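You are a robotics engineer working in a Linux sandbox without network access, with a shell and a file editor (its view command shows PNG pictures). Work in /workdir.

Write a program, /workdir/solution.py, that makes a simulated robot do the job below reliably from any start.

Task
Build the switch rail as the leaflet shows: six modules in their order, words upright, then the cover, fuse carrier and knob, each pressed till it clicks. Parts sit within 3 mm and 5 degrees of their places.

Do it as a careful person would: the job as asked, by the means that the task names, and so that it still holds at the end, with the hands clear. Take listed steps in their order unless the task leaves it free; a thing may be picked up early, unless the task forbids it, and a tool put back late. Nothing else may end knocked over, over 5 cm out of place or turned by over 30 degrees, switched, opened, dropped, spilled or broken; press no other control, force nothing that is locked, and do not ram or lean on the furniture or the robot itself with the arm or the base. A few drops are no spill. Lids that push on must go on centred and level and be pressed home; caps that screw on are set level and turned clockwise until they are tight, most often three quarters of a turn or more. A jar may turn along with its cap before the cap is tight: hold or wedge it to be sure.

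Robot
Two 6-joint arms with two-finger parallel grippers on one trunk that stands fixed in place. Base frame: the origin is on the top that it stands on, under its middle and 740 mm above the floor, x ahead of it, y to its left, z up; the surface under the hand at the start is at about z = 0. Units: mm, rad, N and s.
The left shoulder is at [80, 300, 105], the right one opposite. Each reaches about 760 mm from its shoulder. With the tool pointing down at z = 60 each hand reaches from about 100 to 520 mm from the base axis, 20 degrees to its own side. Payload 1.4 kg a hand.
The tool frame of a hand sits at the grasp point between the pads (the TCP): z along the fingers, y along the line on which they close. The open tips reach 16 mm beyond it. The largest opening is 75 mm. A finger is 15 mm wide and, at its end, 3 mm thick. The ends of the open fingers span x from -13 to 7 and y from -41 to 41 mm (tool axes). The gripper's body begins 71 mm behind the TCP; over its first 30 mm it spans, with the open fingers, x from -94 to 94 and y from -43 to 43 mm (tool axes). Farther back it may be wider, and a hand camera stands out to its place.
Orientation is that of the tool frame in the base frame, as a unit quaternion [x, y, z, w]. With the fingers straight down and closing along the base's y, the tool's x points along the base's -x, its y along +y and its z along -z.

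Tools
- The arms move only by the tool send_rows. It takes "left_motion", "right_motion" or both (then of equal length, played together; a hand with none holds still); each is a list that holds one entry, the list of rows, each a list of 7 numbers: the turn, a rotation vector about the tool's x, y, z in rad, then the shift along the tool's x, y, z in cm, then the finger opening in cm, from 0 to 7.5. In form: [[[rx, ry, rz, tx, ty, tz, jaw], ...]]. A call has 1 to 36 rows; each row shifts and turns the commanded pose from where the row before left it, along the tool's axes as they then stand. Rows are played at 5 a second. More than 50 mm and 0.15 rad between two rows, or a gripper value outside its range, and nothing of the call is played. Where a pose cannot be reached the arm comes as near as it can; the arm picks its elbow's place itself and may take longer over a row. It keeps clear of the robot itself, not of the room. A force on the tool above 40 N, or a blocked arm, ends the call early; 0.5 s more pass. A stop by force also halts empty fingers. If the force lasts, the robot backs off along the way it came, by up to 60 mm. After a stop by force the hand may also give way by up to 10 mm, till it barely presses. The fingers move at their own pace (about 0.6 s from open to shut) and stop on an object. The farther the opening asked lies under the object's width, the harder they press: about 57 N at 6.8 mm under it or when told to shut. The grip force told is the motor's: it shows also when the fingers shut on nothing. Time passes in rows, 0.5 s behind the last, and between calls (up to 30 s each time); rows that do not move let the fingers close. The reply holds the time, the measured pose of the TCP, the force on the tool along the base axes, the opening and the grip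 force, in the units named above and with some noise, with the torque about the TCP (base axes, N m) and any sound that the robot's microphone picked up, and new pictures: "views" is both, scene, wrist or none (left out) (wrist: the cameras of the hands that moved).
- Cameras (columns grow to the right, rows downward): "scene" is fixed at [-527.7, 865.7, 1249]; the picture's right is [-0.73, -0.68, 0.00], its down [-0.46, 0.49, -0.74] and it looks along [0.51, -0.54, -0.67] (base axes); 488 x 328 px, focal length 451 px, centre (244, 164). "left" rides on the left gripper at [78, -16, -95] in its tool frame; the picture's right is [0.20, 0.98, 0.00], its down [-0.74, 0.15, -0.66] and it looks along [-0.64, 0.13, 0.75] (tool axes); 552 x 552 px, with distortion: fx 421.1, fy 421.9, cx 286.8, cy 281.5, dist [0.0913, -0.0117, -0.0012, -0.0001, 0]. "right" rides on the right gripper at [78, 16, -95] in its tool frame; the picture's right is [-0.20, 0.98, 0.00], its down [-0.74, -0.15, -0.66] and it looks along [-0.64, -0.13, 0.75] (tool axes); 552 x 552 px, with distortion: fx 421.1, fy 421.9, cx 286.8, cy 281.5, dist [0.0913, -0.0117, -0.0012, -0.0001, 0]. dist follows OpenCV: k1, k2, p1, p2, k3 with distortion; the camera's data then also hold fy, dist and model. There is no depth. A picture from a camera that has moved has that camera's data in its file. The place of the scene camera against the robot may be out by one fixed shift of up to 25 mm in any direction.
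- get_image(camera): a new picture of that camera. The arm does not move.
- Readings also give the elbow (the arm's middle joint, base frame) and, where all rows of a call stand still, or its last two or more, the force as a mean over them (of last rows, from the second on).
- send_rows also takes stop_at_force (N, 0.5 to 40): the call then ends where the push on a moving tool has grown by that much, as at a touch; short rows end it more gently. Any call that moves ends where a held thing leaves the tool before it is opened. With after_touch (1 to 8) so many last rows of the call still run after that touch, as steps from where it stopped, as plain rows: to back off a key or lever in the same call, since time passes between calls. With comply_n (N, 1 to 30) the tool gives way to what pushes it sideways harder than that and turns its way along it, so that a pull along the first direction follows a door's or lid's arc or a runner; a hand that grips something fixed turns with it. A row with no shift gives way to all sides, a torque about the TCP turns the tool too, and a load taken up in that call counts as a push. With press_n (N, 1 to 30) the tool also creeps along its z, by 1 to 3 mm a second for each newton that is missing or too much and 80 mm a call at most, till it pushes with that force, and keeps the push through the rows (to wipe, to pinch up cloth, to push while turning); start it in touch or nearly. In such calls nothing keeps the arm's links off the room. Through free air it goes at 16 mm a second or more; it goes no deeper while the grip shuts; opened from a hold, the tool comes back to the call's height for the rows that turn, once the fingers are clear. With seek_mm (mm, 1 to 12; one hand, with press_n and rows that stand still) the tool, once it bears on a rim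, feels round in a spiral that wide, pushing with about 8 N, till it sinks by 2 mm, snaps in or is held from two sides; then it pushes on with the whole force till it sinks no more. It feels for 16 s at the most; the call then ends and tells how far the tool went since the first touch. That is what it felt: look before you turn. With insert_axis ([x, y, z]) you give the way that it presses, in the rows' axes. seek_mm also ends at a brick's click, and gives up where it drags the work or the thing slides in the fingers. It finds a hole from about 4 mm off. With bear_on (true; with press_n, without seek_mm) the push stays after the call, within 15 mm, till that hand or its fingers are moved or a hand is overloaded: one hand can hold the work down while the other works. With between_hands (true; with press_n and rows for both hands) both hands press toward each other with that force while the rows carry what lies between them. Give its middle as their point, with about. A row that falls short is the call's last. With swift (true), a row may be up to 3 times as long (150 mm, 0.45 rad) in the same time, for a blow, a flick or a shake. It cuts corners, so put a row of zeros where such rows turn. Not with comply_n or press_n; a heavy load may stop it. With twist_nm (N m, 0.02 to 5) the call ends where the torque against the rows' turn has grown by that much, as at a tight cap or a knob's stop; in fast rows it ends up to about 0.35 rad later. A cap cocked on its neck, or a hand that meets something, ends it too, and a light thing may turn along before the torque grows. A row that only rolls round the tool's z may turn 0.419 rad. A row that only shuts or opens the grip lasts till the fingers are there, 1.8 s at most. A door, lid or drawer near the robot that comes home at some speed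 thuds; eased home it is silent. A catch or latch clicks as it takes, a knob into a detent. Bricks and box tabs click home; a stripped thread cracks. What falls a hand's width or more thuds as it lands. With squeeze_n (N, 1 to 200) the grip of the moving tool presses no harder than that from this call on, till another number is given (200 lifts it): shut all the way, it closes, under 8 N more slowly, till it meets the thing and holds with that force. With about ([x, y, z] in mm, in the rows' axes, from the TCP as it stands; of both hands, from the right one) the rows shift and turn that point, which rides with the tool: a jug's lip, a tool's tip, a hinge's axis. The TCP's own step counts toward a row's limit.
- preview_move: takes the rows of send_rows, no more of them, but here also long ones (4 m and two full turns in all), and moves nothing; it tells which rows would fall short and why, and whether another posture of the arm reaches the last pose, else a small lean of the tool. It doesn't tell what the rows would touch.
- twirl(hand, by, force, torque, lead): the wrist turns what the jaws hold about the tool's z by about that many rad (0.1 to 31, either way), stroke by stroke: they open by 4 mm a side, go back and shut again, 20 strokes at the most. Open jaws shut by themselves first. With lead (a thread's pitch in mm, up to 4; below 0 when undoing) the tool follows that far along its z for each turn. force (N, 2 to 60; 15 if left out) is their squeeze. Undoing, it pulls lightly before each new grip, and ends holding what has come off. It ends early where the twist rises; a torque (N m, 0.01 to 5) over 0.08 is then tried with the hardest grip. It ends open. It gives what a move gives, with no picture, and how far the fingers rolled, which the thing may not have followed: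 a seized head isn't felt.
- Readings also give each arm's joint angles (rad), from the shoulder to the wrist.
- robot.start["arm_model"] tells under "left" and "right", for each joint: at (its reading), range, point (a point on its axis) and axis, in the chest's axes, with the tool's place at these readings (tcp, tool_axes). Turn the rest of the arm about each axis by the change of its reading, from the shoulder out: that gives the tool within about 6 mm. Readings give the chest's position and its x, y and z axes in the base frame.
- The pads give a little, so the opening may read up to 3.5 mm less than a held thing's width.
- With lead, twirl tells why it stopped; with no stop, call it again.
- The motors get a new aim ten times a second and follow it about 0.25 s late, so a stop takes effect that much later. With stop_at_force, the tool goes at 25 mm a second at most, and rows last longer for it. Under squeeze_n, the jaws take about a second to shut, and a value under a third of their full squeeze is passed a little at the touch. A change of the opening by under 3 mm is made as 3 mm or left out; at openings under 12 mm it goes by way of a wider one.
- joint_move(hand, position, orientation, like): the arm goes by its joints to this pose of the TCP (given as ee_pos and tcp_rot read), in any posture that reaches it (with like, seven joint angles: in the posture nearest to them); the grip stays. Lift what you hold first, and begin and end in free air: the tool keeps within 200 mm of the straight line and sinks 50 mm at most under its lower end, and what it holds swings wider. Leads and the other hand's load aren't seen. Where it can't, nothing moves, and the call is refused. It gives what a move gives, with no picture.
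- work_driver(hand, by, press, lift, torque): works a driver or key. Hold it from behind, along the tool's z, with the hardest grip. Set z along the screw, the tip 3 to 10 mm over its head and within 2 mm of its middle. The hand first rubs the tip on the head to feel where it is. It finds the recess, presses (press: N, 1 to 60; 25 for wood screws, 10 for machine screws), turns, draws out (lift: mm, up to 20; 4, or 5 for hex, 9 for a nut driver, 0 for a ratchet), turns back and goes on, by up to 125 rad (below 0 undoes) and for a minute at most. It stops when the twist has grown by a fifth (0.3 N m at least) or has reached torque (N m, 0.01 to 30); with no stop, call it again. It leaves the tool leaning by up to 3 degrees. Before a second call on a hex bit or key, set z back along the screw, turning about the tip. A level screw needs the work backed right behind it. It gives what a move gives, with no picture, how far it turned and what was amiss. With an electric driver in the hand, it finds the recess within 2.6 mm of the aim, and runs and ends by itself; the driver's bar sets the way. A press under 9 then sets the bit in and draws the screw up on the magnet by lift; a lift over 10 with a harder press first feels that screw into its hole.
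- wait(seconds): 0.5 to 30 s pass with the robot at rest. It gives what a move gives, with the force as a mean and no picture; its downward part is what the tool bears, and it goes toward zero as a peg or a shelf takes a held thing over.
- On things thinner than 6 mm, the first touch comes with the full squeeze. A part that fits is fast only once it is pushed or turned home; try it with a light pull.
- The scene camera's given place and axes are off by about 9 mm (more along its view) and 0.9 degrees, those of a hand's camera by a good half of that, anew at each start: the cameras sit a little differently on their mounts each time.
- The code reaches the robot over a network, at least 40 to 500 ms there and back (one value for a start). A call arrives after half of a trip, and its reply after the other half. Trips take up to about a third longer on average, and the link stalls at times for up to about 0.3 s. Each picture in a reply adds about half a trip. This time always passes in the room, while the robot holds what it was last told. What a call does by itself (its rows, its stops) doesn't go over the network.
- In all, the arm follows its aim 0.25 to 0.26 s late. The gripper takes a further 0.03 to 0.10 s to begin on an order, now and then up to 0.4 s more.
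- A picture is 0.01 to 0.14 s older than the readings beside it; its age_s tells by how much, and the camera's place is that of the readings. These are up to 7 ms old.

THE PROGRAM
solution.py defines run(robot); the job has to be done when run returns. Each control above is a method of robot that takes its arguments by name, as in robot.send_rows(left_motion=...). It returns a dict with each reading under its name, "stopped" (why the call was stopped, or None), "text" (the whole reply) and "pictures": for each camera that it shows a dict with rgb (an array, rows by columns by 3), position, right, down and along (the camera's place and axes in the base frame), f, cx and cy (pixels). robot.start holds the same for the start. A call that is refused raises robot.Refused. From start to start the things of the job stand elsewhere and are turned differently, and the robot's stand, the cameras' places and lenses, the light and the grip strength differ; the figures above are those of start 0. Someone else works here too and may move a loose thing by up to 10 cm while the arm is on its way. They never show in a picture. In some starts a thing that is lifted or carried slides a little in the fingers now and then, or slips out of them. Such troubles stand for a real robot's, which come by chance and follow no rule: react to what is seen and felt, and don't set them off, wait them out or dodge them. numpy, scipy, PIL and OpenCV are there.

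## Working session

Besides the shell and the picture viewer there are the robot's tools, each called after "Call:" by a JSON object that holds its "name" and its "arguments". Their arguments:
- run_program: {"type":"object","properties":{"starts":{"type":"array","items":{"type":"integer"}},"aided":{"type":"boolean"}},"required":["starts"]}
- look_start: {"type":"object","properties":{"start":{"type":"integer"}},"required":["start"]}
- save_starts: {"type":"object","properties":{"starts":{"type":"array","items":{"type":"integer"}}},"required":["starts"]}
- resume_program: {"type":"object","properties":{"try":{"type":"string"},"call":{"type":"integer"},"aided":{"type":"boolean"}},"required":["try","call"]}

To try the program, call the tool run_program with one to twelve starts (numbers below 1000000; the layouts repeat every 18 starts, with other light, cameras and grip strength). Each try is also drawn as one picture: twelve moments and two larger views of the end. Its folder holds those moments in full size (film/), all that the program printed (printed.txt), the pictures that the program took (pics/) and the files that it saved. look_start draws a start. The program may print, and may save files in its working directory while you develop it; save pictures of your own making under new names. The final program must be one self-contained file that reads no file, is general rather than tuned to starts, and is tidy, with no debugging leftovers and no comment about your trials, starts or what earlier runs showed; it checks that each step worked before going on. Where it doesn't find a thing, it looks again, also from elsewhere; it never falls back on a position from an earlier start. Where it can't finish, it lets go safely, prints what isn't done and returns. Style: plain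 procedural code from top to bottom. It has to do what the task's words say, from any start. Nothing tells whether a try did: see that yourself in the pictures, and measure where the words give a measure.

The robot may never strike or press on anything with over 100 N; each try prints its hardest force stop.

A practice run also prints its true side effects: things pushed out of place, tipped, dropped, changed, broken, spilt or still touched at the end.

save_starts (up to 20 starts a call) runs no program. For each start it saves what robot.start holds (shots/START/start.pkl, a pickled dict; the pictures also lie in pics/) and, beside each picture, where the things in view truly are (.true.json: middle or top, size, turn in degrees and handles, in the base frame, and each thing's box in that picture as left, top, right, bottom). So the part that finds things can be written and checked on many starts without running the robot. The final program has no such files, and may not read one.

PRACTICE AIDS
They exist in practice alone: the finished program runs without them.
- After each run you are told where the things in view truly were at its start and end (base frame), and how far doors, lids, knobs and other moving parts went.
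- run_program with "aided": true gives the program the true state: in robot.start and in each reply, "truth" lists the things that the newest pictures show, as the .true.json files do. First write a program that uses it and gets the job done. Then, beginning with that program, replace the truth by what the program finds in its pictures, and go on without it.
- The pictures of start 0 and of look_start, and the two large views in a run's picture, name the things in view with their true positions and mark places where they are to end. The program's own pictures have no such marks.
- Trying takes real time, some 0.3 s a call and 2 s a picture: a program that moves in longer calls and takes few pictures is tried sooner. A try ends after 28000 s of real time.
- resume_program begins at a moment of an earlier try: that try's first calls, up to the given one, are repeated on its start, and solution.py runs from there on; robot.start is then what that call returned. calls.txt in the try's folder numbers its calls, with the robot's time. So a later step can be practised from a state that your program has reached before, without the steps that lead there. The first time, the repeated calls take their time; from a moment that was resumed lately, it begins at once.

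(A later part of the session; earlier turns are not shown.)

```bash
cd /workdir/dev; cat src/3_vision.py
```

```text
# ---------------------------------------------------------------- pictures

def project(K, points):
    return points[..., :2] / points[..., 2:] * [K[0, 0], K[1, 1]] + K[:2, 2]


def rays(K, pixels):
    flat = (pixels - K[:2, 2]) / [K[0, 0], K[1, 1]]
    return np.concatenate([flat, np.ones(flat.shape[:-1] + (1,))], -1)


def sample(image, pixels):
    """The image at any pixel positions (rows, columns, 2); zero outside it."""
    pixels = np.clip(pixels, -1e4, 1e4).astype(np.float32)
    return cv2.remap(image, pixels[..., 0], pixels[..., 1], cv2.INTER_LINEAR)


def disc(radius):
    return cv2.getStructuringElement(cv2.MORPH_ELLIPSE, (2 * int(radius) + 1,) * 2)


def cast(pieces, origins, directions):
    """The depth, paint and normal of what each ray hits first (MAT where it hits nothing)."""
    count = len(directions)
    depth, paint, normal = np.full(count, np.inf), np.zeros(count, int), np.zeros((count, 3))
    origins, directions = np.atleast_2d(origins).T.astype(np.float32), directions.T.astype(np.float32)
    for piece in pieces:
        normals = piece["normals"].astype(np.float32)
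        slope = normals @ directions + np.float32(1e-12)
        t = (piece["offsets"].astype(np.float32)[:, None] - normals @ origins) / slope
        entries = np.where(slope < 0, t, -np.inf)
        entry = entries.max(0)
        hit = np.flatnonzero((entry < np.where(slope > 0, t, np.inf).min(0)) & (entry > 0) & (entry < depth))
        face = entries[:, hit].argmax(0)
        depth[hit], paint[hit], normal[hit] = entry[hit], piece["paints"][face], piece["normals"][face]
    return depth, paint, normal


def silhouette(view, pieces, M, grow=0):
    """The pixels that the pieces cover at the pose M in the camera's frame."""
    mask = np.zeros(view["rgb"].shape[:2], np.uint8)
    for piece in pieces:
        a, b = apply(M, piece["starts"]), apply(M, piece["ends"])
        cut = (a[:, 2] > 5) != (b[:, 2] > 5)
        crossings = a[cut] + (b - a)[cut] * (5 - a[cut, 2:]) / (b - a)[cut, 2:]
        points = np.vstack([a[a[:, 2] > 5], b[b[:, 2] > 5], crossings])
        if len(points) > 2:
            outline = cv2.convexHull(np.round(project(view["K"], points) * 8).astype(np.int32))
            cv2.fillConvexPoly(mask, outline, 1, shift=3)
    return (cv2.dilate(mask, disc(grow)) if grow else mask) > 0


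def paint_scores(arm, rgb, free):
    """How well each pixel (at half size) fits each paint: 0 for the best paint, down to -4."""
    logs = np.log(cv2.pyrDown(rgb.astype(np.float32)) + 8)
    colour = logs @ np.float32([[1 / 3, -0.5, 1], [1 / 3, 1, 0], [1 / 3, -0.5, -1]])
    pixels = colour[free[::2, ::2]]
    mat = pixels[(pixels[:, 1] > 0.06) & (pixels[:, 1] < 0.22) & (abs(pixels[:, 2] - 0.05) < 0.27)]
    if len(mat) > 3000 or arm["mat"] is None:
        arm["mat"] = np.median(mat if len(mat) else pixels, axis=0)
    colour = colour - arm["mat"]
    grain = np.clip(np.exp(-0.9 * (colour[..., :1] + 0.6)), 1, 2.5) ** np.float32([0, 1, 1])
    fits = np.array([-0.5 * (((colour - mean) / spread / grain) ** 2).sum(2) for mean, spread in PAINTS])
    return np.clip(fits - fits[:MIRROR].max(0), -4, 0).astype(np.float16)


def make_view(job, hand, picture):
    """A hand camera's picture, straightened, with what the fitting needs."""
    arm = job["arms"][hand]
    K = np.array([[picture["f"], 0, picture["cx"] - 0.5],
                  [0, picture.get("fy", picture["f"]), picture["cy"] - 0.5], [0, 0, 1]])
    straighten = lambda image: cv2.undistort(image, K, np.array(picture.get("dist", np.zeros(5)), float))
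    rgb = straighten(picture["rgb"])
    inside = cv2.erode(straighten(np.full(rgb.shape[:2], 255, np.uint8)), disc(4), borderValue=0) > 250
    roots = 16 * np.sqrt(cv2.GaussianBlur(rgb.astype(np.float32), (0, 0), 0.6) + 4)
    tones = roots @ np.float32([[1 / 3, -0.75, 0.8], [1 / 3, 1.5, 0], [1 / 3, -0.75, -0.8]])
    tones[..., 1:] = cv2.GaussianBlur(tones[..., 1:], (0, 0), 0.6)
    view = dict(hand=hand, K=K, rgb=rgb, tones=tones, inside=inside, opening=width_now(job, hand),
                q=solve(arm, given_camera(picture) @ inv(arm["given_mount"]))[0])
    gripper = fingers(view["opening"]) + [box(122, 160, -100, -62, BLACK, x=-39)]
    view["free"] = inside & ~silhouette(view, gripper, inv(arm["mount"]), 5)
    view["scores"] = paint_scores(arm, rgb, view["free"])
    return view


def look(job, hand):
    return make_view(job, hand, job["robot"].get_image(camera=hand)["pictures"][hand])


def camera_of(job, view):
    arm = job["arms"][view["hand"]]
    return true_tool(arm, view["q"]) @ arm["mount"]


def paint_gain(view, paint, free):
    """What each pixel gains from being taken for this paint rather than for the background."""
    scores = view["scores"]
    gain = scores[paint].astype(np.float32) - np.maximum(scores[MAT].astype(np.float32), -2)
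    return np.where(free[::2, ::2], gain, 0).astype(np.float32)


# ---------------------------------------------------------------- fitting shapes

def match(view, camera, pieces, poses, free, span, grain):
    """Slides each pose over the picture by up to span mm, in steps of grain mm, keeping its height.

    Returns (gain in square mm, pose) for each, the best first.
    """
    K, seen = view["K"], inv(camera) @ poses
    middles = apply(seen, middle_of(pieces))
    depth = middles[:, 2].mean()
    if depth < 40:
        return []
    stride, steps = grain * K[0, 0] / depth, int(span / grain)
    corners = apply(seen, corners_of(pieces)).reshape(-1, 3)
    pixels = project(K, np.c_[corners[:, :2], np.maximum(corners[:, 2], 20)])
    low = np.maximum(pixels.min(0), -steps * stride)
    counts = ((np.minimum(pixels.max(0), np.array(free.shape[::-1]) + steps * stride) - low) / stride + 2).astype(int)
    if counts.min() < 3:
        return []
    wide = low + stride * np.dstack(np.meshgrid(*[np.arange(-steps, n + steps) for n in counts]))
    beams = rays(K, wide[steps:steps + counts[1], steps:steps + counts[0]]).reshape(-1, 3)
    origins = np.repeat(inv(seen)[:, :3, 3], len(beams), axis=0)
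    drawn = cast(pieces, origins, (beams @ seen[:, :3, :3]).reshape(-1, 3))[1].reshape(-1, *counts[::-1])
    gains = {paint: sample(cv2.GaussianBlur(paint_gain(view, paint, free), (0, 0), stride / 6), wide / 2)
             for paint in np.unique(drawn) if paint != MAT}
    found = []
    for pose, middle, picture in zip(poses, middles, drawn):
        total = np.zeros((2 * steps + 1,) * 2, np.float32)
        for paint, gain in gains.items():
            total += cv2.matchTemplate(gain, (picture == paint).astype(np.float32), cv2.TM_CCORR)
        row, column = np.unravel_index(total.argmax(), total.shape)
        beam = camera[:3, :3] @ rays(K, project(K, middle) + (np.array([column, row]) - steps) * stride)
        old = apply(camera, middle)
        if beam[2] < -0.1:
            new = camera[:3, 3] + beam * (old[2] - camera[2, 3]) / beam[2]
            found.append((total.max() * grain ** 2, frame(p=new - old) @ pose))
    return sorted(found, key=lambda item: -item[0])


def edge_samples(pieces, spacing):
    """Points along all edges of the pieces, and the edges' directions there."""
    a, b = (np.vstack([piece[key] for piece in pieces]) for key in ("starts", "ends"))
    lengths = np.linalg.norm(b - a, axis=1)
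    counts = np.maximum(1, np.round(lengths / spacing)).astype(int)
    edge = np.repeat(np.arange(len(a)), counts)
    share = np.concatenate([(np.arange(n) + 0.5) / n for n in counts])
    return a[edge] + (b - a)[edge] * share[:, None], ((b - a) / lengths[:, None])[edge]


def visible_edges(view, pieces, M, points, directions, free, crowd, screens=()):
    """The edge points that show at the pose M: their numbers, pixels, normals and both paints.

    Creases within crowd pixels of a change of paint are left out, as they would be taken for it.
    """
    K, seen = view["K"], apply(M, points)
    index = np.flatnonzero(seen[:, 2] > 20)
    pixels = project(K, seen[index])
    shown = sample(free.astype(np.float32), pixels[None])[0] > 0.99 if len(index) else np.zeros(0, bool)
    index, pixels = index[shown], pixels[shown]
    along = project(K, seen[index] + 0.1 * directions[index] @ M[:3, :3].T) - pixels
    normals = np.c_[-along[:, 1], along[:, 0]] / (np.linalg.norm(along, axis=1)[:, None] + 1e-12)
    (d1, p1, n1), (d2, p2, n2) = (cast(pieces, inv(M)[:3, 3], rays(K, pixels + s * normals) @ M[:3, :3])
                                  for s in (-0.1, 0.1))
    near = np.minimum(d1, d2)
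    keep = abs(near - seen[index, 2]) < 0.6
    keep &= (p1 != p2) | (np.maximum(d1, d2) > near + 0.8) | ((n1 * n2).sum(1) < 0.8)
    keep &= cast(screens, np.zeros(3), rays(K, pixels))[0] > near - 1
    strong = keep & (p1 != p2)
    if strong.any():
        keep &= strong | (cKDTree(pixels[strong]).query(pixels)[0] > crowd)
    return index[keep], pixels[keep], normals[keep], p1[keep], p2[keep]


def find_edges(view, pixels, normals, before, after, span):
    """How far along its normal each edge lies in the picture, and how clear it is (0 to 1)."""
    steps = np.arange(-span - 1.5, span + 1.6, 0.5)
    line = pixels[:, None] + steps[:, None] * normals[:, None]
    profile = sum(sample(view["tones"], line + k * normals[:, None, ::-1] * [1, -1]) for k in (-1.5, 0, 1.5)) / 3
    slope, steps = profile[:, 3:] - profile[:, :-3], (steps[3:] + steps[:-3]) / 2
    strength = np.linalg.norm(slope, axis=2)
    expected = (PAINTS[after, 0] - PAINTS[before, 0]) / (PAINTS[after, 1] ** 2 + PAINTS[before, 1] ** 2)
    fitting = (slope * (expected * [1, 0.4, 0.8])[:, None]).sum(2) >= 0
    fitting |= (np.maximum(before, after) == MIRROR)[:, None]
    peak = (strength[:, 1:-1] >= strength[:, 2:]) & (strength[:, 1:-1] > strength[:, :-2]) & fitting[:, 1:-1]
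    merit = peak * np.sqrt(strength[:, 1:-1]) * np.exp(-0.5 * (steps[1:-1] / span) ** 2)
    row, best = np.arange(len(pixels)), merit.argmax(1) + 1
    a, b, c = strength[row, best - 1], strength[row, best], strength[row, best + 1]
    clear = np.clip((b - 3) / 8, 0, 1) * (merit.max(1) > 0)
    return np.where(clear > 0, steps[best] + 0.25 * (a - c) / np.minimum(a - 2 * b + c, -1e-6), span), clear


def fit_edges(sights, pose, pivot, slack, spans, spacing):
    """Refines a pose on the edges in some pictures; returns it and the share of edges that agree.

    Each sight is (view, camera, pieces, free pixels, pieces that may hide them). slack is how far
    the pose may be off, in mm and rad along the axes of the frame that it is given in.
    """
    samples = [edge_samples(sight[2], spacing) for sight in sights]
    prior, stiffness = pose, 1 / np.square(slack)
    for span in spans:
        found = []
        for (view, camera, pieces, free, screens), (points, directions) in zip(sights, samples):
            index, pixels, normals, before, after = visible_edges(
                view, pieces, inv(camera) @ pose, points, directions, free, span + 4, moved(screens, inv(camera)))
            if len(index) < 15:
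                return pose, 0.0
            away, clear = find_edges(view, pixels, normals, before, after, span)
            faint = (before == after) | ((np.maximum(before, after) == MIRROR) & (np.minimum(before, after) == MAT))
            found.append((view["K"], camera, points[index], normals, (pixels * normals).sum(1) + away, clear, faint))
        for _ in range(4):
            centre = apply(pose, pivot)
            H, g, agreeing, counted = np.diag(stiffness), stiffness * offset(pose, prior, pivot), 0, 0
            for K, camera, points, normals, target, clear, faint in found:
                placed = apply(pose, points)
                seen = apply(inv(camera), placed)
                miss = target - (project(K, seen) * normals).sum(1)
                pull = normals * [K[0, 0], K[1, 1]] / seen[:, 2:]
                pull = np.c_[pull, -(pull * seen[:, :2]).sum(1) / seen[:, 2]] @ camera[:3, :3].T
                J = np.c_[pull, np.cross(placed - centre, pull)]
                weight = clear / (1 + (4 * miss / span) ** 2) * 200 / max(len(miss), 100)
                H, g = H + J.T @ (J * weight[:, None]), g + J.T @ (weight * miss)
                worth = np.where(faint, 0.3, 1)
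                agreeing, counted = agreeing + (worth * (abs(miss) < 1.2) * (clear > 0.1)).sum(), counted + worth.sum()
            pose = nudge(pose, np.linalg.solve(H, g), centre)
    return pose, agreeing / counted


def paint_agreement(view, camera, pieces, pose, free):
    """The share of the shape that shows, and how well its paints fit there (0 to 1, the worst counting double)."""
    M = inv(camera) @ pose
    corners = apply(M, corners_of(pieces))
    if corners[:, 2].min() < 10:
        return 0.0, 0.0
    outline = project(view["K"], corners)
    pixels = np.dstack(np.meshgrid(*np.linspace(outline.min(0), outline.max(0), 60).T))
    paints = cast(pieces, inv(M)[:3, 3], rays(view["K"], pixels).reshape(-1, 3) @ M[:3, :3])[1].reshape(60, 60)
    shown = (paints != MAT) & (sample(free.astype(np.float32), pixels) > 0.5)
    if not shown.any():
        return 0.0, 0.0
    fits = [1 + sample(view["scores"][paint].astype(np.float32), pixels / 2)[shown & (paints == paint)] / 4
            for paint in np.unique(paints[shown])]
    worst = min(fit.mean() for fit in fits if len(fit) > 0.05 * shown.sum())
    return shown.sum() / (paints != MAT).sum(), (np.concatenate(fits).mean() + worst) / 2
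```

```bash
cd /workdir/dev; cat src/4_survey.py src/9_run.py dbg.py lib.py mont.py build.sh
```

```text
# ---------------------------------------------------------------- calibration

LOOSE = np.array([20, 20, 20, 0.15, 0.15, 0.15])
ON_MAT = np.array([30, 30, 0.6, 0.008, 0.008, 1])
ERROR_SPREAD = np.r_[np.array([1.5, 1.5, 1.5, 3, 2, 4]) * DEG, [0.8] * 3, [0.3 * DEG] * 3]
SIGHT_SPREAD = np.r_[0.8, 0.8, 0.8, 0.25 * DEG, 0.25 * DEG, 0.2 * DEG]


def calibrate_camera(job, hand):
    """Finds where the camera really sits from the fingers' outlines at three openings."""
    arm = job["arms"][hand]
    for _ in range(3):
        sights = []
        for opening in (75, 45, 15):
            set_jaw(job, hand, opening)
            view = look(job, hand)
            rack = silhouette(view, [box(122, 160, -100, -52, BLACK, x=-39)], inv(arm["given_mount"]))
            sights.append((view, np.eye(4), fingers(view["opening"])[:3] + fingers(view["opening"])[4:7],
                           view["inside"] & ~rack, ()))
        fits = [fit_edges(sights, shift(z=depth) @ inv(arm["given_mount"]), np.array([78, 0, -95]),
                          np.array([6, 6, 8, 0.006, 0.006, 0.006]), (30, 20, 14, 8, 5, 3, 2), 1.5)
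                for depth in (0, -8, 8)]
        pose, agreement = max(fits, key=lambda fit: fit[1])
        if agreement > 0.5:
            arm["mount"] = inv(pose)
            return
        glide(job, hand, shift(x=-70) @ tool_now(job, hand))
    raise Setback("the %s camera does not show the fingers clearly" % hand)


def error_effects(arm, q, point):
    """How each of the arm's errors shifts and turns a thing seen at the point."""
    tool, joints, axes = chain(arm, q + arm["errors"][:6])
    R = tool[:3, :3]
    return np.block([[np.cross(axes, point - joints).T, R, np.cross(R.T, point - tool[:3, 3]).T],
                     [axes.T, np.zeros((3, 3)), R]])


def calibrate_arms(job):
    """Fits both arms' errors and the rail's place to all sightings of the rail."""
    arms, top = job["arms"], np.array([0, 0, RAIL_TOP])
    stiffness = 1 / np.r_[ERROR_SPREAD, ERROR_SPREAD, 1e3, 1e3, 10] ** 2
    for round_ in range(5):
        H = np.diag(stiffness)
        g = -stiffness * np.r_[arms["left"]["errors"], arms["right"]["errors"], 0, 0, 0]
        for sighting in job["sightings"]:
            first = 12 * HANDS.index(sighting["hand"])
            miss = offset(camera_of(job, sighting) @ sighting["rail"], job["rail"], top) / SIGHT_SPREAD
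            J = np.zeros((6, 27))
            J[:, first:first + 12] = error_effects(arms[sighting["hand"]], sighting["q"], apply(job["rail"], top))
            J[[0, 1, 5], [24, 25, 26]] = -1
            J /= SIGHT_SPREAD[:, None]
            weight = 1 / (1 + (miss @ miss) / 20) if round_ else 1
            H, g = H + weight * J.T @ J, g + weight * J.T @ miss
        step = np.linalg.solve(H, g)
        for i, hand in enumerate(HANDS):
            arms[hand]["errors"] = arms[hand]["errors"] + step[12 * i:12 * i + 12]
        job["rail"] = nudge(job["rail"], np.r_[step[24:26], 0, 0, 0, step[26]], job["rail"][:3, 3])
    job["doubt"] = np.linalg.inv(H)


def rail_pieces(job):
    return SHAPES["rail"] + [piece for name in job["seated"] for piece in moved(SHAPES[name], SEATS[name])]


def see_rail(job, view, free=None):
    """The rail's pose as this picture shows it, or None."""
    camera, pieces, top = camera_of(job, view), rail_pieces(job), np.array([0, 0, RAIL_TOP])
    free = view["free"] if free is None else free
    if sum(sighting["hand"] == view["hand"] for sighting in job["sightings"]) >= 4:
        starts, slack, spans = [job["rail"]], np.r_[2, 2, 2, [0.01] * 3], (10, 6, 4, 3, 2)
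    else:
        turned = job["rail"] @ frame(spin(2, np.arange(-9, 10, 3) * DEG))
        starts = [pose for _, pose in match(view, camera, pieces, turned, free, 45, 3)[:3]]
        slack, spans = LOOSE, (16, 12, 8, 6, 4, 3, 2)
    fits = [fit_edges([(view, camera, pieces, free, ())], pose, top, slack, spans, 4) for pose in starts]
    pose, agreement = max(fits, key=lambda fit: fit[1], default=(None, 0))
    return pose if agreement > 0.62 else None


def note_rail(job, view):
    """Adds a picture that shows much of the rail to the calibration."""
    camera = camera_of(job, view)
    if paint_agreement(view, camera, SHAPES["rail"][:9], job["rail"], view["free"])[0] < 0.55:
        return False
    pose = see_rail(job, view)
    if pose is not None:
        job["sightings"].append(dict(hand=view["hand"], q=view["q"], rail=inv(camera) @ pose))
        calibrate_arms(job)
    return pose is not None


def viewpoints(job, hand, target, distances):
    """Safe poses from which the camera sees the target: poses, motor angles and view directions."""
    arm = job["arms"][hand]
    yaw, tilt, roll, distance = (a.ravel() for a in np.meshgrid(
        np.arange(0, 360, 15) * DEG, np.arange(-42, 29, 10) * DEG, np.array([-20, 0, 20]) * DEG, distances))
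    R = spin(2, yaw) @ DOWN @ spin(1, -tilt) @ spin(0, roll)
    beams = R @ (arm["mount"][:3, :3] @ [0, -0.25, 0.97])
    G = frame(R, target - beams * distance[:, None] - R @ arm["mount"][:3, 3])
    q, margin = reach(arm, G)
    G, q, beams = G[margin > 0.08], q[margin > 0.08], beams[margin > 0.08]
    balls = np.vstack([moving_balls(job, hand), [(0, 0, 15, 4)]])
    blocks = fixed_blocks(job) + part_blocks(job) + arm_blocks(job, OTHER[hand])
    safe = np.minimum(clearance(G, balls, blocks, job["floor"]), own_gap(arm, q, G)) > 15
    if not job["furniture"]:
        safe &= (apply(G, balls[:, :3])[..., 0] + balls[:, 3]).max(1) < job["front"]
    return G[safe], q[safe], beams[safe]


def look_at(job, hand, target, distances=(200, 240, 280), avoid=()):
    """A picture of the target from as steeply above as is handy, not along the directions in avoid."""
    make_way(job, hand)
    G, q, beams = viewpoints(job, hand, np.asarray(target, float), distances)
    cost = 8 * (1 + beams[:, 2]) + 0.25 * np.abs(q - angles_now(job, hand)).sum(1) - G[:, 2, 3] / 150
    for direction in avoid:
        cost += 4 * (beams @ direction > 0.93)
    for i in np.argsort(cost)[:3]:
        try:
            travel(job, hand, G[i])
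            return look(job, hand)
        except Setback:
            continue
    return None


def study_rail(job, hand):
    """Looks at the rail from the postures that tell most about this arm's errors."""
    arm, first = job["arms"][hand], 12 * HANDS.index(hand)
    make_way(job, hand)
    tried, good = [], 0
    for _ in range(12):
        top = apply(job["rail"], [0, 0, RAIL_TOP])
        G, q, beams = viewpoints(job, hand, top, (210, 260, 310, 360))
        doubt = job["doubt"][first:first + 12, first:first + 12]
        effects = [error_effects(arm, angles, top) / SIGHT_SPREAD[:, None] for angles in q]
        worth = np.array([np.linalg.slogdet(np.eye(6) + J @ doubt @ J.T)[1] for J in effects])
        worth -= 4 * abs(G[:, :3, 0] @ job["rail"][:3, 0]) ** 4 + 20 * np.maximum(0, beams[:, 2] + 0.7)
        for angles in tried:
            worth -= 5 * (np.abs(q - angles).max(1) < 0.35)
        tried.append(q[worth.argmax()])
        try:
            travel(job, hand, G[worth.argmax()])
        except Setback:
            continue
        good += note_rail(job, look(job, hand))
        if good == 4:
            return
    if sum(sighting["hand"] == hand for sighting in job["sightings"]) < 3:
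        raise Setback("the %s camera does not get a clear view of the rail" % hand)


# ---------------------------------------------------------------- finding things

def unexplained(job, view, but=None):
    """The free pixels that belong to nothing known, apart from the part `but`."""
    M, known = inv(camera_of(job, view)), []
    for arm in job["arms"].values():
        x, y, _ = arm["points"][0]
        known += [box(84, 208, 0, 12, BLACK, x=x, y=y), box(110, 90, 0, 170, BLACK, x=x + 10, y=y)]
    known += [drum(104, 104, 0, 300, BLACK, sides=10)]
    if job["rail"] is not None:
        known += moved(rail_pieces(job), job["rail"])
    for name, pose in [*job["furniture"], *job["loose"].items()]:
        known += moved(SHAPES[name], pose) if name != but else []
    return view["free"] & ~silhouette(view, known, M, 4)


def find_large(job, views, name, yaws, area=lambda x, y: True):
    """The pose on the mat at which a large flat thing best fits all pictures, and how well it does."""
    grain = 3.0
    xs, ys = np.meshgrid(np.arange(-60, 800, grain), np.arange(-800, 800, grain))
    sights = [(view, inv(camera_of(job, view)), unexplained(job, view, name)) for view in views]
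    half = int(np.linalg.norm(corners_of(SHAPES[name])[:, :2], axis=1).max() / grain) + 6
    cells = grain * np.dstack([*np.meshgrid(*[np.arange(-half, half + 1)] * 2), np.full((2 * half + 1,) * 2, 400 / grain)])
    depth, paints, _ = cast(SHAPES[name], cells.reshape(-1, 3), np.tile([0, 0, -1.0], (cells[..., 0].size, 1)))
    heights, paints = (400 - depth).reshape(cells.shape[:2]), paints.reshape(cells.shape[:2])
    low = (paints != MAT) & (heights < 65)
    rim = (cv2.dilate(low.astype(np.uint8), disc(4)) > 0) & (paints == MAT)
    levels = np.where(low, np.round(np.maximum(heights, 0) / 10) * 10, 0)
    layers = []
    for level, paint in set(zip(levels[low | rim], paints[low | rim])):
        total, count = 0, 0.01
        for view, M, free in sights:
            seen = apply(M, np.dstack([xs, ys, np.full(xs.shape, level)]))
            pixels = project(view["K"], np.dstack([seen[..., :2], np.maximum(seen[..., 2], 1)]))
            shown = sample(free.astype(np.float32), pixels)
            total = total + shown * (1 + sample(view["scores"][paint].astype(np.float32), pixels / 2) / 2)
            count = count + shown
        layers.append(((total / count).astype(np.float32), ((low | rim) & (levels == level) & (paints == paint))))
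    best = (-np.inf, None)
    for yaw in yaws:
        rotation, fit = cv2.getRotationMatrix2D((half, half), -yaw / DEG, 1), np.zeros(xs.shape, np.float32)
        for scores, stencil in layers:
            stencil = cv2.warpAffine(stencil.astype(np.float32), rotation, stencil.shape)
            fit += cv2.filter2D(scores, -1, stencil, borderType=cv2.BORDER_CONSTANT)
        fit = np.where(area(xs, ys), fit / (low | rim).sum(), -np.inf)
        i = np.unravel_index(fit.argmax(), fit.shape)
        if fit[i] > best[0]:
            best = (fit[i], frame(spin(2, yaw), (xs[i], ys[i], 0)))
    return best[1], best[0]


def lying_poses(name, x, y):
    """The part's poses on the mat at a place, without those that look like another."""
    rests = {KNOB: [0, 2], CARRIER: [0, 1, 3, 5, 7], COVER: [0]}.get(name, [0, 1, 3, 5])
    poses = []
    for rest in RESTS[name][rests]:
        level = abs(rest[2, 2]) > 0.99
        yaws = [0] if level and name == KNOB else np.arange(0, 180 if level else 360, 12)
        poses += [frame(spin(2, yaw * DEG), (x, y, 0)) @ rest for yaw in yaws]
    return np.array(poses)


def refine(job, view, name, pose, slack=ON_MAT):
    """Fits a part's edges; returns its pose, how sure that is (0 to 1) and the share of it that shows."""
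    camera = camera_of(job, view)
    screens = moved(rail_pieces(job), job["rail"])
    screens += [piece for other, M in job["loose"].items() if other != name for piece in moved(SHAPES[other], M)]
    far = size(apply(pose, MIDDLES[name]) - camera[:3, 3])
    spans = [max(2, round(span * 200 / far)) for span in (7, 5, 3, 2, 1.5)]
    if name == KNOB and abs(pose[2, 2]) > 0.9:
        slack = np.r_[slack[:5], 0.001]
    pose, edges = fit_edges([(view, camera, SHAPES[name], view["free"], screens)], pose, MIDDLES[name],
                            slack, spans, 4 if name == COVER else 1.5)
    shown, paints = paint_agreement(view, camera, SHAPES[name], pose, view["free"])
    return pose, edges * paints, shown


def identify(job, view, names, place, free, span):
    """The part among the names that best explains the picture near a place: name, pose, sureness, share shown."""
    camera, found = camera_of(job, view), []
    for name in names:
        matches = match(view, camera, SHAPES[name], lying_poses(name, *place[:2]), free, span, 2)
        found += [(gain, name, pose) for gain, pose in matches[:3]]
    found.sort(key=lambda item: -item[0])
    results = [(gain, name, *refine(job, view, name, pose))
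               for gain, name, pose in found[:5] if gain > max(150, 0.75 * found[0][0])]
    return max(results, key=lambda result: result[0] * result[3], default=(0, None, None, 0, 0))[1:]


def spot_parts(job, view):
    """Explains the patches in a picture that are not mat by small parts; notes those that are clear."""
    camera, K = camera_of(job, view), view["K"]
    free = unexplained(job, view)
    rows, columns = np.indices(free.shape)
    beams = rays(K, np.dstack([columns, rows])) @ camera[:3, :3].T
    depth = (15 - camera[2, 3]) / np.minimum(beams[..., 2], -0.01)
    places = camera[:3, 3] + beams * depth[..., None]
    near = (depth < 480) & (places[..., 0] > 20) & (places[..., 0] < 620) & (abs(places[..., 1]) < 640)
    odd = cv2.resize(view["scores"][MAT].astype(np.float32), free.shape[::-1]) < -2.5
    odd &= near
    for _ in range(12):
        missing = [name for name in PARTS if name not in (*job["loose"], *job["seated"], COVER)]
        patches = cv2.GaussianBlur((odd & free).astype(np.float32), (0, 0), 7 * K[0, 0] / camera[2, 3])
        seed = np.unravel_index(patches.argmax(), patches.shape)
        if patches[seed] < 0.4 or not missing:
            return
        around = np.linalg.norm(places - places[seed], axis=2) < 40
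        tints = {name: (view["scores"][paint][(around & free)[::2, ::2]] > -0.5).sum() for name, paint in ROCKERS.items()}
        names = [max(tints, key=tints.get), FUSE, DIMMER, CARRIER, KNOB]
        name, pose, sure, shown = identify(job, view, names, places[seed], free, 20)
        if name in missing and sure > 0.5 and shown > 0.85:
            job["loose"][name] = pose
        if name is not None and sure > 0.4:
            free &= ~silhouette(view, SHAPES[name], inv(camera) @ pose, 4)
        odd &= np.linalg.norm(places - places[seed], axis=2) > (12 if sure > 0.4 else 25)


def sweep(job, hand, jitter=0.0):
    """Pictures of this arm's half of the mat, one after the other."""
    side = np.sign(job["arms"][hand]["points"][0, 1])
    if job["arms"][hand]["jaw"] > 15:
        set_jaw(job, hand, 10)
    for x, y in ((430, 330), (430, 90), (280, 40), (130, 110), (260, 250), (200, 440)):
        target = np.array([x, side * y, 0]) + jitter * np.r_[job["dice"].uniform(-1, 1, 2), 0]
        view = look_at(job, hand, target, (240, 280, 320))
        if view is not None:
            yield view


def spot_cover(job, views):
    pose, fit = find_large(job, views, COVER, np.arange(0, 180, 3) * DEG)
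    if fit > 0.3:
        job["loose"][COVER] = pose


def survey(job):
    """Calibrates cameras and arms, and finds the rail, the things to keep clear of and the parts."""
    for hand in HANDS:
        calibrate_camera(job, hand)
    views = []
    for attempt in range(3):
        views += [view for hand in HANDS for view in sweep(job, hand, 30 * attempt)]
        rail, fit = find_large(job, views, "rail", np.arange(-130, -49, 4) * DEG)
        if fit > 0.15:
            break
    else:
        raise Setback("the rail is not in sight")
    job["rail"] = rail
    calibrate_arms(job)
    for view in views:
        note_rail(job, view)
    for hand in HANDS[::-1]:
        study_rail(job, hand)
    facing = np.arange(-110, -69, 2) * DEG
    for name, area in (("leaflet", lambda x, y: x > job["rail"][0, 3]),
                       ("carton", lambda x, y: y > 250), ("carton", lambda x, y: y < -250)):
        pose, fit = find_large(job, views, name, facing, area)
        if fit > 0.1:
            job["furniture"].append((name, pose))
    job["floor"] = 0
    spot_cover(job, views)
    for view in views:
        spot_parts(job, view)


def new_job(robot):
    """Everything that is known about the cell, to begin with."""
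    job = dict(robot=robot, reply=robot.start, arms={hand: read_arm(robot.start, hand) for hand in HANDS},
               rail=None, sightings=[], doubt=None, furniture=[], loose={}, seated=[], clicks=0,
               floor=70, dice=np.random.default_rng(0))
    balls = hand_balls(75)
    job["front"] = 25 + max((apply(tool_now(job, hand), balls[:, :3])[:, 0] + balls[:, 3]).max() for hand in HANDS)
    return job
import pickle, numpy as np, time, os
np.set_printoptions(precision=2,suppress=True,linewidth=200)
import sol as S
KIND={'switch rail cover':S.COVER,'black fuse carrier':S.CARRIER,'dimmer knob':S.KNOB,**{n:n for n in S.MODULES}}
def truths(lst): return {KIND[t['name']]:t for t in lst if t['name'] in KIND}
def record(robot):
    """wraps the robot so that all replies are kept"""
    log=[]
    class R:
        start=robot.start; Refused=robot.Refused
        def __getattr__(s,n):
            def f(**k):
                r=getattr(robot,n)(**k); log.append((n,k,r)); return r
            return f
    return R(),log
def report(job,T):
    for n in S.PARTS:
        if n not in job['loose']: print('   MISSING',n,T.get(n,{}).get('centre')); continue
        M=job['loose'][n]; c=S.apply(M,S.MIDDLES[n]); t=T.get(n)
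        if t: print('   %-20s'%n,c,'err',c-t['centre'],'tilt %.0f/%d'%(np.degrees(np.arccos(np.clip(M[2,2],-1,1))),t['tilt']),'yaw %.1f'%((np.degrees(np.arctan2(M[1,1],M[0,1]))-90-t['yaw']+90)%180-90))
import numpy as np, pickle
from kin import *
np.set_printoptions(precision=2,suppress=True,linewidth=200)
def pose(r,h): return T(Rot.from_quat(r[h+'_tcp_rot']).as_matrix(),r[h+'_ee_pos'])
def rows_between(A,B,jaw,step=25,turn=0.12):
    w=Rot.from_matrix(A[:3,:3].T@B[:3,:3]).as_rotvec(); d=B[:3,3]-A[:3,3]
    n=int(max(1,np.ceil(np.linalg.norm(w)/turn),np.ceil(np.linalg.norm(d)/step)))
    R=A[:3,:3]; out=[]
    for i in range(n):
        out.append([*(w/n),*(R.T@d/n/10),jaw/10]); R=R@rv(w/n)
    return out
def err(A,B):
    return np.r_[B[:3,3]-A[:3,3],np.degrees(Rot.from_matrix(B[:3,:3]@A[:3,:3].T).as_rotvec())]
import cv2
def campose(p): return T(Rot.from_matrix(np.c_[p['right'],p['down'],p['along']]).as_matrix(),p['position'])
def Kof(p): return np.array([[p['f'],0,p['cx']-.5],[0,p.get('fy',p['f']),p['cy']-.5],[0,0,1]])
def undist(p): return cv2.undistort(p['rgb'],Kof(p),np.array(p.get('dist',np.zeros(5))))
def ortho(p,C,O,ex,ey,xr,yr,s=4,grid=10,gain=1,gamma=1):
    xs=np.arange(xr[0],xr[1],np.sign(xr[1]-xr[0])/s); ys=np.arange(yr[0],yr[1],np.sign(yr[1]-yr[0])/s)
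    P=np.array(O)+xs[None,:,None]*np.array(ex)+ys[:,None,None]*np.array(ey)
    Q=(P-C[:3,3])@C[:3,:3]; uv=Q@Kof(p).T; uv=(uv[...,:2]/uv[...,2:]).astype(np.float32)
    im=cv2.remap(undist(p),uv[...,0],uv[...,1],cv2.INTER_CUBIC)
    im=np.clip(255*(im/255.*gain)**gamma,0,255).astype(np.uint8)
    if grid:
      ov=im.copy()
      for i,x in enumerate(xs):
        if abs(x/grid-round(x/grid))<1e-6:
            cv2.line(ov,(i,0),(i,len(ys)),(255,255,0) if round(x)%50 else (255,0,0),1)
            if round(x)%(2*grid)==0: cv2.putText(im,'%d'%round(x),(i+1,12),0,.4,(0,255,255),1)
      for i,x in enumerate(ys):
        if abs(x/grid-round(x/grid))<1e-6:
            cv2.line(ov,(0,i),(len(xs),i),(255,255,0) if round(x)%50 else (255,0,0),1)
            if round(x)%(2*grid)==0: cv2.putText(im,'%d'%round(x),(1,i-1),0,.4,(0,255,255),1)
      im=cv2.addWeighted(im,.8,ov,.2,0)
    return im
def save(n,im): cv2.imwrite('/workdir/dev/v/'+n+'.png',np.ascontiguousarray(im[...,::-1]))
import sys,cv2,numpy as np,glob,os
# usage: mont.py out cols scale files...
out,cols,sc=sys.argv[1],int(sys.argv[2]),float(sys.argv[3])
ims=[]
for f in sys.argv[4:]:
    im=cv2.imread(f)
    if 'left' in f or 'right' in f: im=im[::-1,::-1].copy()
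    im=cv2.resize(im,None,fx=sc,fy=sc,interpolation=cv2.INTER_CUBIC if sc>1 else cv2.INTER_AREA)
    cv2.putText(im,os.path.basename(f)[:-4],(4,16),0,0.55,(0,255,255),1)
    ims.append(im)
H=max(i.shape[0] for i in ims);W=max(i.shape[1] for i in ims)
ims=[cv2.copyMakeBorder(i,0,H-i.shape[0],0,W-i.shape[1],0) for i in ims]
while len(ims)%cols: ims.append(ims[0]*0)
cv2.imwrite(out,np.vstack([np.hstack(ims[i:i+cols]) for i in range(0,len(ims),cols)]))
#!/bin/bash
cd /workdir/dev; cat src/[0-9]*.py > sol.py
```

View /workdir/start0/pics/000_scene.png

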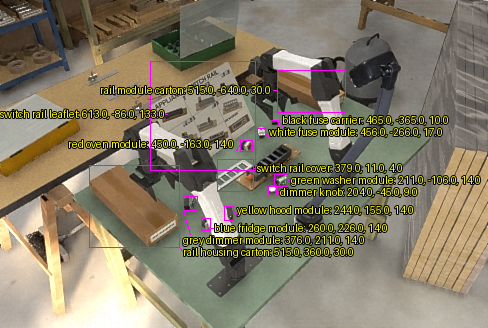

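```bash
cd /workdir; ls runs/007_start7 runs/007_start7/pics | head -60; cat runs/007_start7/printed.txt; ls shots/0 shots/0/pics; python3 -c "
import json
print(json.dumps(json.load(open('shots/0/pics/000_scene.true.json'))[:4]))"
```

```text
runs/007_start7:
calls.txt
film
film.png
pics
printed.txt
solution.py
survey.pkl

runs/007_start7/pics:
000_left.json
000_left.png
000_right.json
000_right.png
000_scene.json
000_scene.png
002_left.json
002_left.png
004_left.json
004_left.png
007_left.json
007_left.png
009_right.json
009_right.png
011_right.json
011_right.png
014_right.json
014_right.png
017_left.json
017_left.png
019_left.json
019_left.png
022_left.json
022_left.png
024_left.json
024_left.png
027_left.json
027_left.png
030_right.json
030_right.png
032_right.json
032_right.png
035_right.json
035_right.png
038_right.json
038_right.png
041_right.json
041_right.png
044_right.json
044_right.png
047_right.json
047_right.png
050_right.json
050_right.png
053_right.json
053_right.png
056_right.json
056_right.png
061_left.json
061_left.png
cpu 34.933334923 views 25 sightings ['l', 'r', 'r', 'r', 'r', 'r', 'l', 'l', 'l', 'l']
left [-0.97  0.78  0.09  1.06  0.11 -4.21] [ 0.57 -0.35 -0.32] [0.01 0.22 0.06]
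right [ 0.09  0.4  -0.2  -0.31 -0.24 -1.5 ] [0.28 0.86 0.12] [-0.02  0.26 -0.1 ]
rail [301.3  -37.09   0.  ] [('leaflet', array([525., -56.]), -90), ('carton', array([486., 460.]), -92)]
   white fuse module    [ 392.37 -122.65   16.48] err [ 2.37  8.35 -0.52] tilt 1/0 yaw 0.7
   MISSING red oven module [145.0, -224.0, 14.0]
   blue fridge module   [234.82 145.3   13.01] err [-0.18  5.3  -0.99] tilt 82/82 yaw 1.1
   green washer module  [ 142.17 -138.31   13.36] err [ 2.17  0.69 -0.64] tilt 82/82 yaw 0.8
   yellow hood module   [396.55 339.73  13.55] err [-4.45  8.73 -0.45] tilt 82/82 yaw -0.0
   grey dimmer module   [364.71  55.    13.99] err [-0.29  3.   -0.01] tilt 82/82 yaw -0.0
   cover                [ 372. -266.    4.] err [2. 2. 0.] tilt 0/0 yaw 1.0
   fuse carrier         [ 353.98 -379.11    9.46] err [ 3.98 -1.11 -0.54] tilt 0/0 yaw 0.3
   knob                 [435.48  74.12   8.69] err [-0.52  7.12 -0.31] tilt 0/0 yaw 21.0
shots/0:
pics
start.pkl

shots/0/pics:
000_left.json
000_left.png
000_left.true.json
000_right.json
000_right.png
000_right.true.json
000_scene.json
000_scene.png
000_scene.true.jsonTraceback (most recent call last):
  File "<string>", line 3, in <module>
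    print(json.dumps(json.load(open('shots/0/pics/000_scene.true.json'))[:4]))
                     ~~~~~~~~~~~~~~~~~~~~~~~~~~~~~~~~~~~~~~~~~~~~~~~~~~~^^^^
KeyError: slice(None, 4, None)
```

```bash
cd /workdir; python3 -c "
import json
d=json.load(open('shots/0/pics/000_scene.true.json'))
print(d.keys())
for t in d[list(d.keys())[-1]][:14]: print(t)
"; grep -n "def truepose" -A14 dev/t10.py; python3 -c "
import pickle
s=pickle.load(open('shots/0/start.pkl','rb')); print(s['arm_model']['left']); print(s['text'][:600])"
```

```text
dict_keys(['time_s', 'things'])
{'name': 'white fuse module', 'centre': [456.0, -266.0, 17.0], 'size': [28.0, 46.0, 33.0], 'yaw': 50.0, 'tilt': 0, 'foot_top_z': [0.0, 33.0], 'box': [257, 128, 265, 139]}
{'name': 'red oven module', 'centre': [450.0, -163.0, 14.0], 'size': [28.0, 46.0, 39.0], 'yaw': 17.0, 'tilt': 82, 'foot_top_z': [-3.0, 30.0], 'box': [240, 140, 252, 151]}
{'name': 'blue fridge module', 'centre': [260.0, 226.0, 14.0], 'size': [28.0, 46.0, 39.0], 'yaw': 5.0, 'tilt': 82, 'foot_top_z': [-3.0, 30.0], 'box': [201, 218, 210, 230]}
{'name': 'green washer module', 'centre': [211.0, -106.0, 14.0], 'size': [28.0, 46.0, 39.0], 'yaw': -11.0, 'tilt': 82, 'foot_top_z': [-3.0, 30.0], 'box': [274, 174, 287, 186]}
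{'name': 'yellow hood module', 'centre': [244.0, 155.0, 14.0], 'size': [28.0, 46.0, 39.0], 'yaw': -127.0, 'tilt': 82, 'foot_top_z': [-3.0, 30.0], 'box': [224, 206, 233, 220]}
{'name': 'grey dimmer module', 'centre': [376.0, 211.0, 14.0], 'size': [28.0, 46.0, 46.0], 'yaw': 47.0, 'tilt': 82, 'foot_top_z': [-3.0, 31.0], 'box': [183, 196, 197, 210]}
{'name': 'switch rail cover', 'centre': [379.0, 11.0, 4.0], 'size': [218.0, 58.0, 8.0], 'yaw': -92.0, 'tilt': 0, 'foot_top_z': [0.0, 8.0], 'box': [217, 159, 253, 191]}
{'name': 'black fuse carrier', 'centre': [465.0, -365.0, 10.0], 'size': [16.0, 27.0, 19.0], 'yaw': 142.0, 'tilt': 0, 'foot_top_z': [0.0, 19.0], 'box': [271, 120, 278, 125]}
{'name': 'dimmer knob', 'centre': [204.0, -45.0, 9.0], 'size': [28.0, 28.0, 18.0], 'yaw': 8.0, 'tilt': 0, 'foot_top_z': [0.0, 18.0], 'box': [268, 186, 276, 195]}
{'name': 'rail housing carton', 'centre': [515.0, 360.0, 30.0], 'size': [130.0, 360.0, 60.0], 'yaw': -92.0, 'tilt': 0, 'foot_top_z': [0.0, 60.0], 'box': [89, 165, 179, 247]}
{'name': 'switch rail leaflet', 'centre': [613.0, -86.0, 133.0], 'size': [420.0, 193.0, 265.0], 'yaw': -88.0, 'tilt': 0, 'foot_top_z': [0.0, 265.0], 'box': [150, 61, 255, 170]}
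{'name': 'rail module carton', 'centre': [515.0, -640.0, 30.0], 'size': [130.0, 360.0, 60.0], 'yaw': -88.0, 'tilt': 0, 'foot_top_z': [0.0, 60.0], 'box': [277, 70, 345, 112]}
20:def truepose(t,sgn=-1):
21-    R=spin(2,np.radians(t['yaw']))@spin(1,sgn*np.radians(t['tilt']))
22-    return frame(R,np.array(t['centre'])-R@[0,0,t['size'][2]/2])
23-if __name__=='__main__':
24-  obs=[]
25-  for o in pickle.load(open('hobs2.pkl','rb')):
26-    st=pickle.load(open(f"/workdir/runs/006_start{o['s']}/log.pkl",'rb'))[0] if not obs or obs[-1]['s']!=o['s'] else st
27-    W=o['M']@inv(o['HW']); img=feat(o['rgb'])
28-    free=o['free']*(1-outline_mask(o['K'],[box(212,52,0,44,0)],o['M'],2))
29-    for t in st['truth']:
30-        k=KIND.get(t['name'])
31-        if not k: continue
32-        M=W@truepose(t); m=outline_mask(o['K'],build(D,k),M) if M[2,3]>50 else np.zeros(1)
33-        uv=project(o['K'],M[:3,3])
34-        if m.sum()<1500 or (m*free).sum()<.93*m.sum() or uv.min()<50 or uv.max()>500: continue
{'at': [0.00436, 0.43005, 0.0, 1.30812, 1.39801, 1.56504, 0.00873], 'range': [[-2.58309, 3.01942], [-1.53589, 2.05949], [0.0, 0.0], [0.03491, 3.05433], [-1.53589, 1.53589], [0.03491, 3.10669], [-2.05949, 2.05949]], 'point': [[60.0, 300.0, -40.9], [80.0, 299.9, 0.0], [80.0, 299.9, 0.0], [190.1, 299.4, 240.0], [441.6, 298.3, 258.3], [481.5, 298.2, 184.6], [442.2, 298.1, 149.0]], 'axis': [[0.0, 0.0, -1.0], [0.0044, 1.0, 0.0], [0.0, 0.0, 0.0], [0.0044, 1.0, 0.0], [0.0044, 1.0, 0.0], [1.0, -0.0044, 0.0054], [-0.0054, 0.0058, 1.0]], 'slides': [False, False, False, False, False, False, False], 'tcp': [398.9, 297.2, 17.8], 'tool_axes': [[-1.0, -0.0043, -0.0054], [-0.0043, 1.0, -0.0058], [0.0054, -0.0058, -1.0]]}
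t: 0.0
left_ee_pos: [399.1, 297.3, 122.5]
left_tcp_rot: [-0.002, 1.0, -0.003, 0.003]
left_wrist_force: [1.2, -0.2, -0.4]
left_moment: [0.04, 0.01, 0.03]
left_grip_width: 75.2
left_grip_force: 0.1
left_joint angles: [0.005, 0.429, 0.0, 1.307, 1.398, 1.566, 0.009]
left_elbow: [190.0, 298.9, 344.9]
right_ee_pos: [398.4, -297.5, 131.0]
right_tcp_rot: [0.003, 1.0, 0.002, 0.002]
right_wrist_force: [0.3, -0.8, -1.0]
right_moment: [-0.01, -0.01, -0.01]
right_grip_width: 75.2
right_grip_force: 0.0
right_joint angles: [0.003, 0.433, 0.0, 1.272, 1.433, 1.567, 0.01]
right_elbow: [191.2, -298.9, 345.1]
che
```

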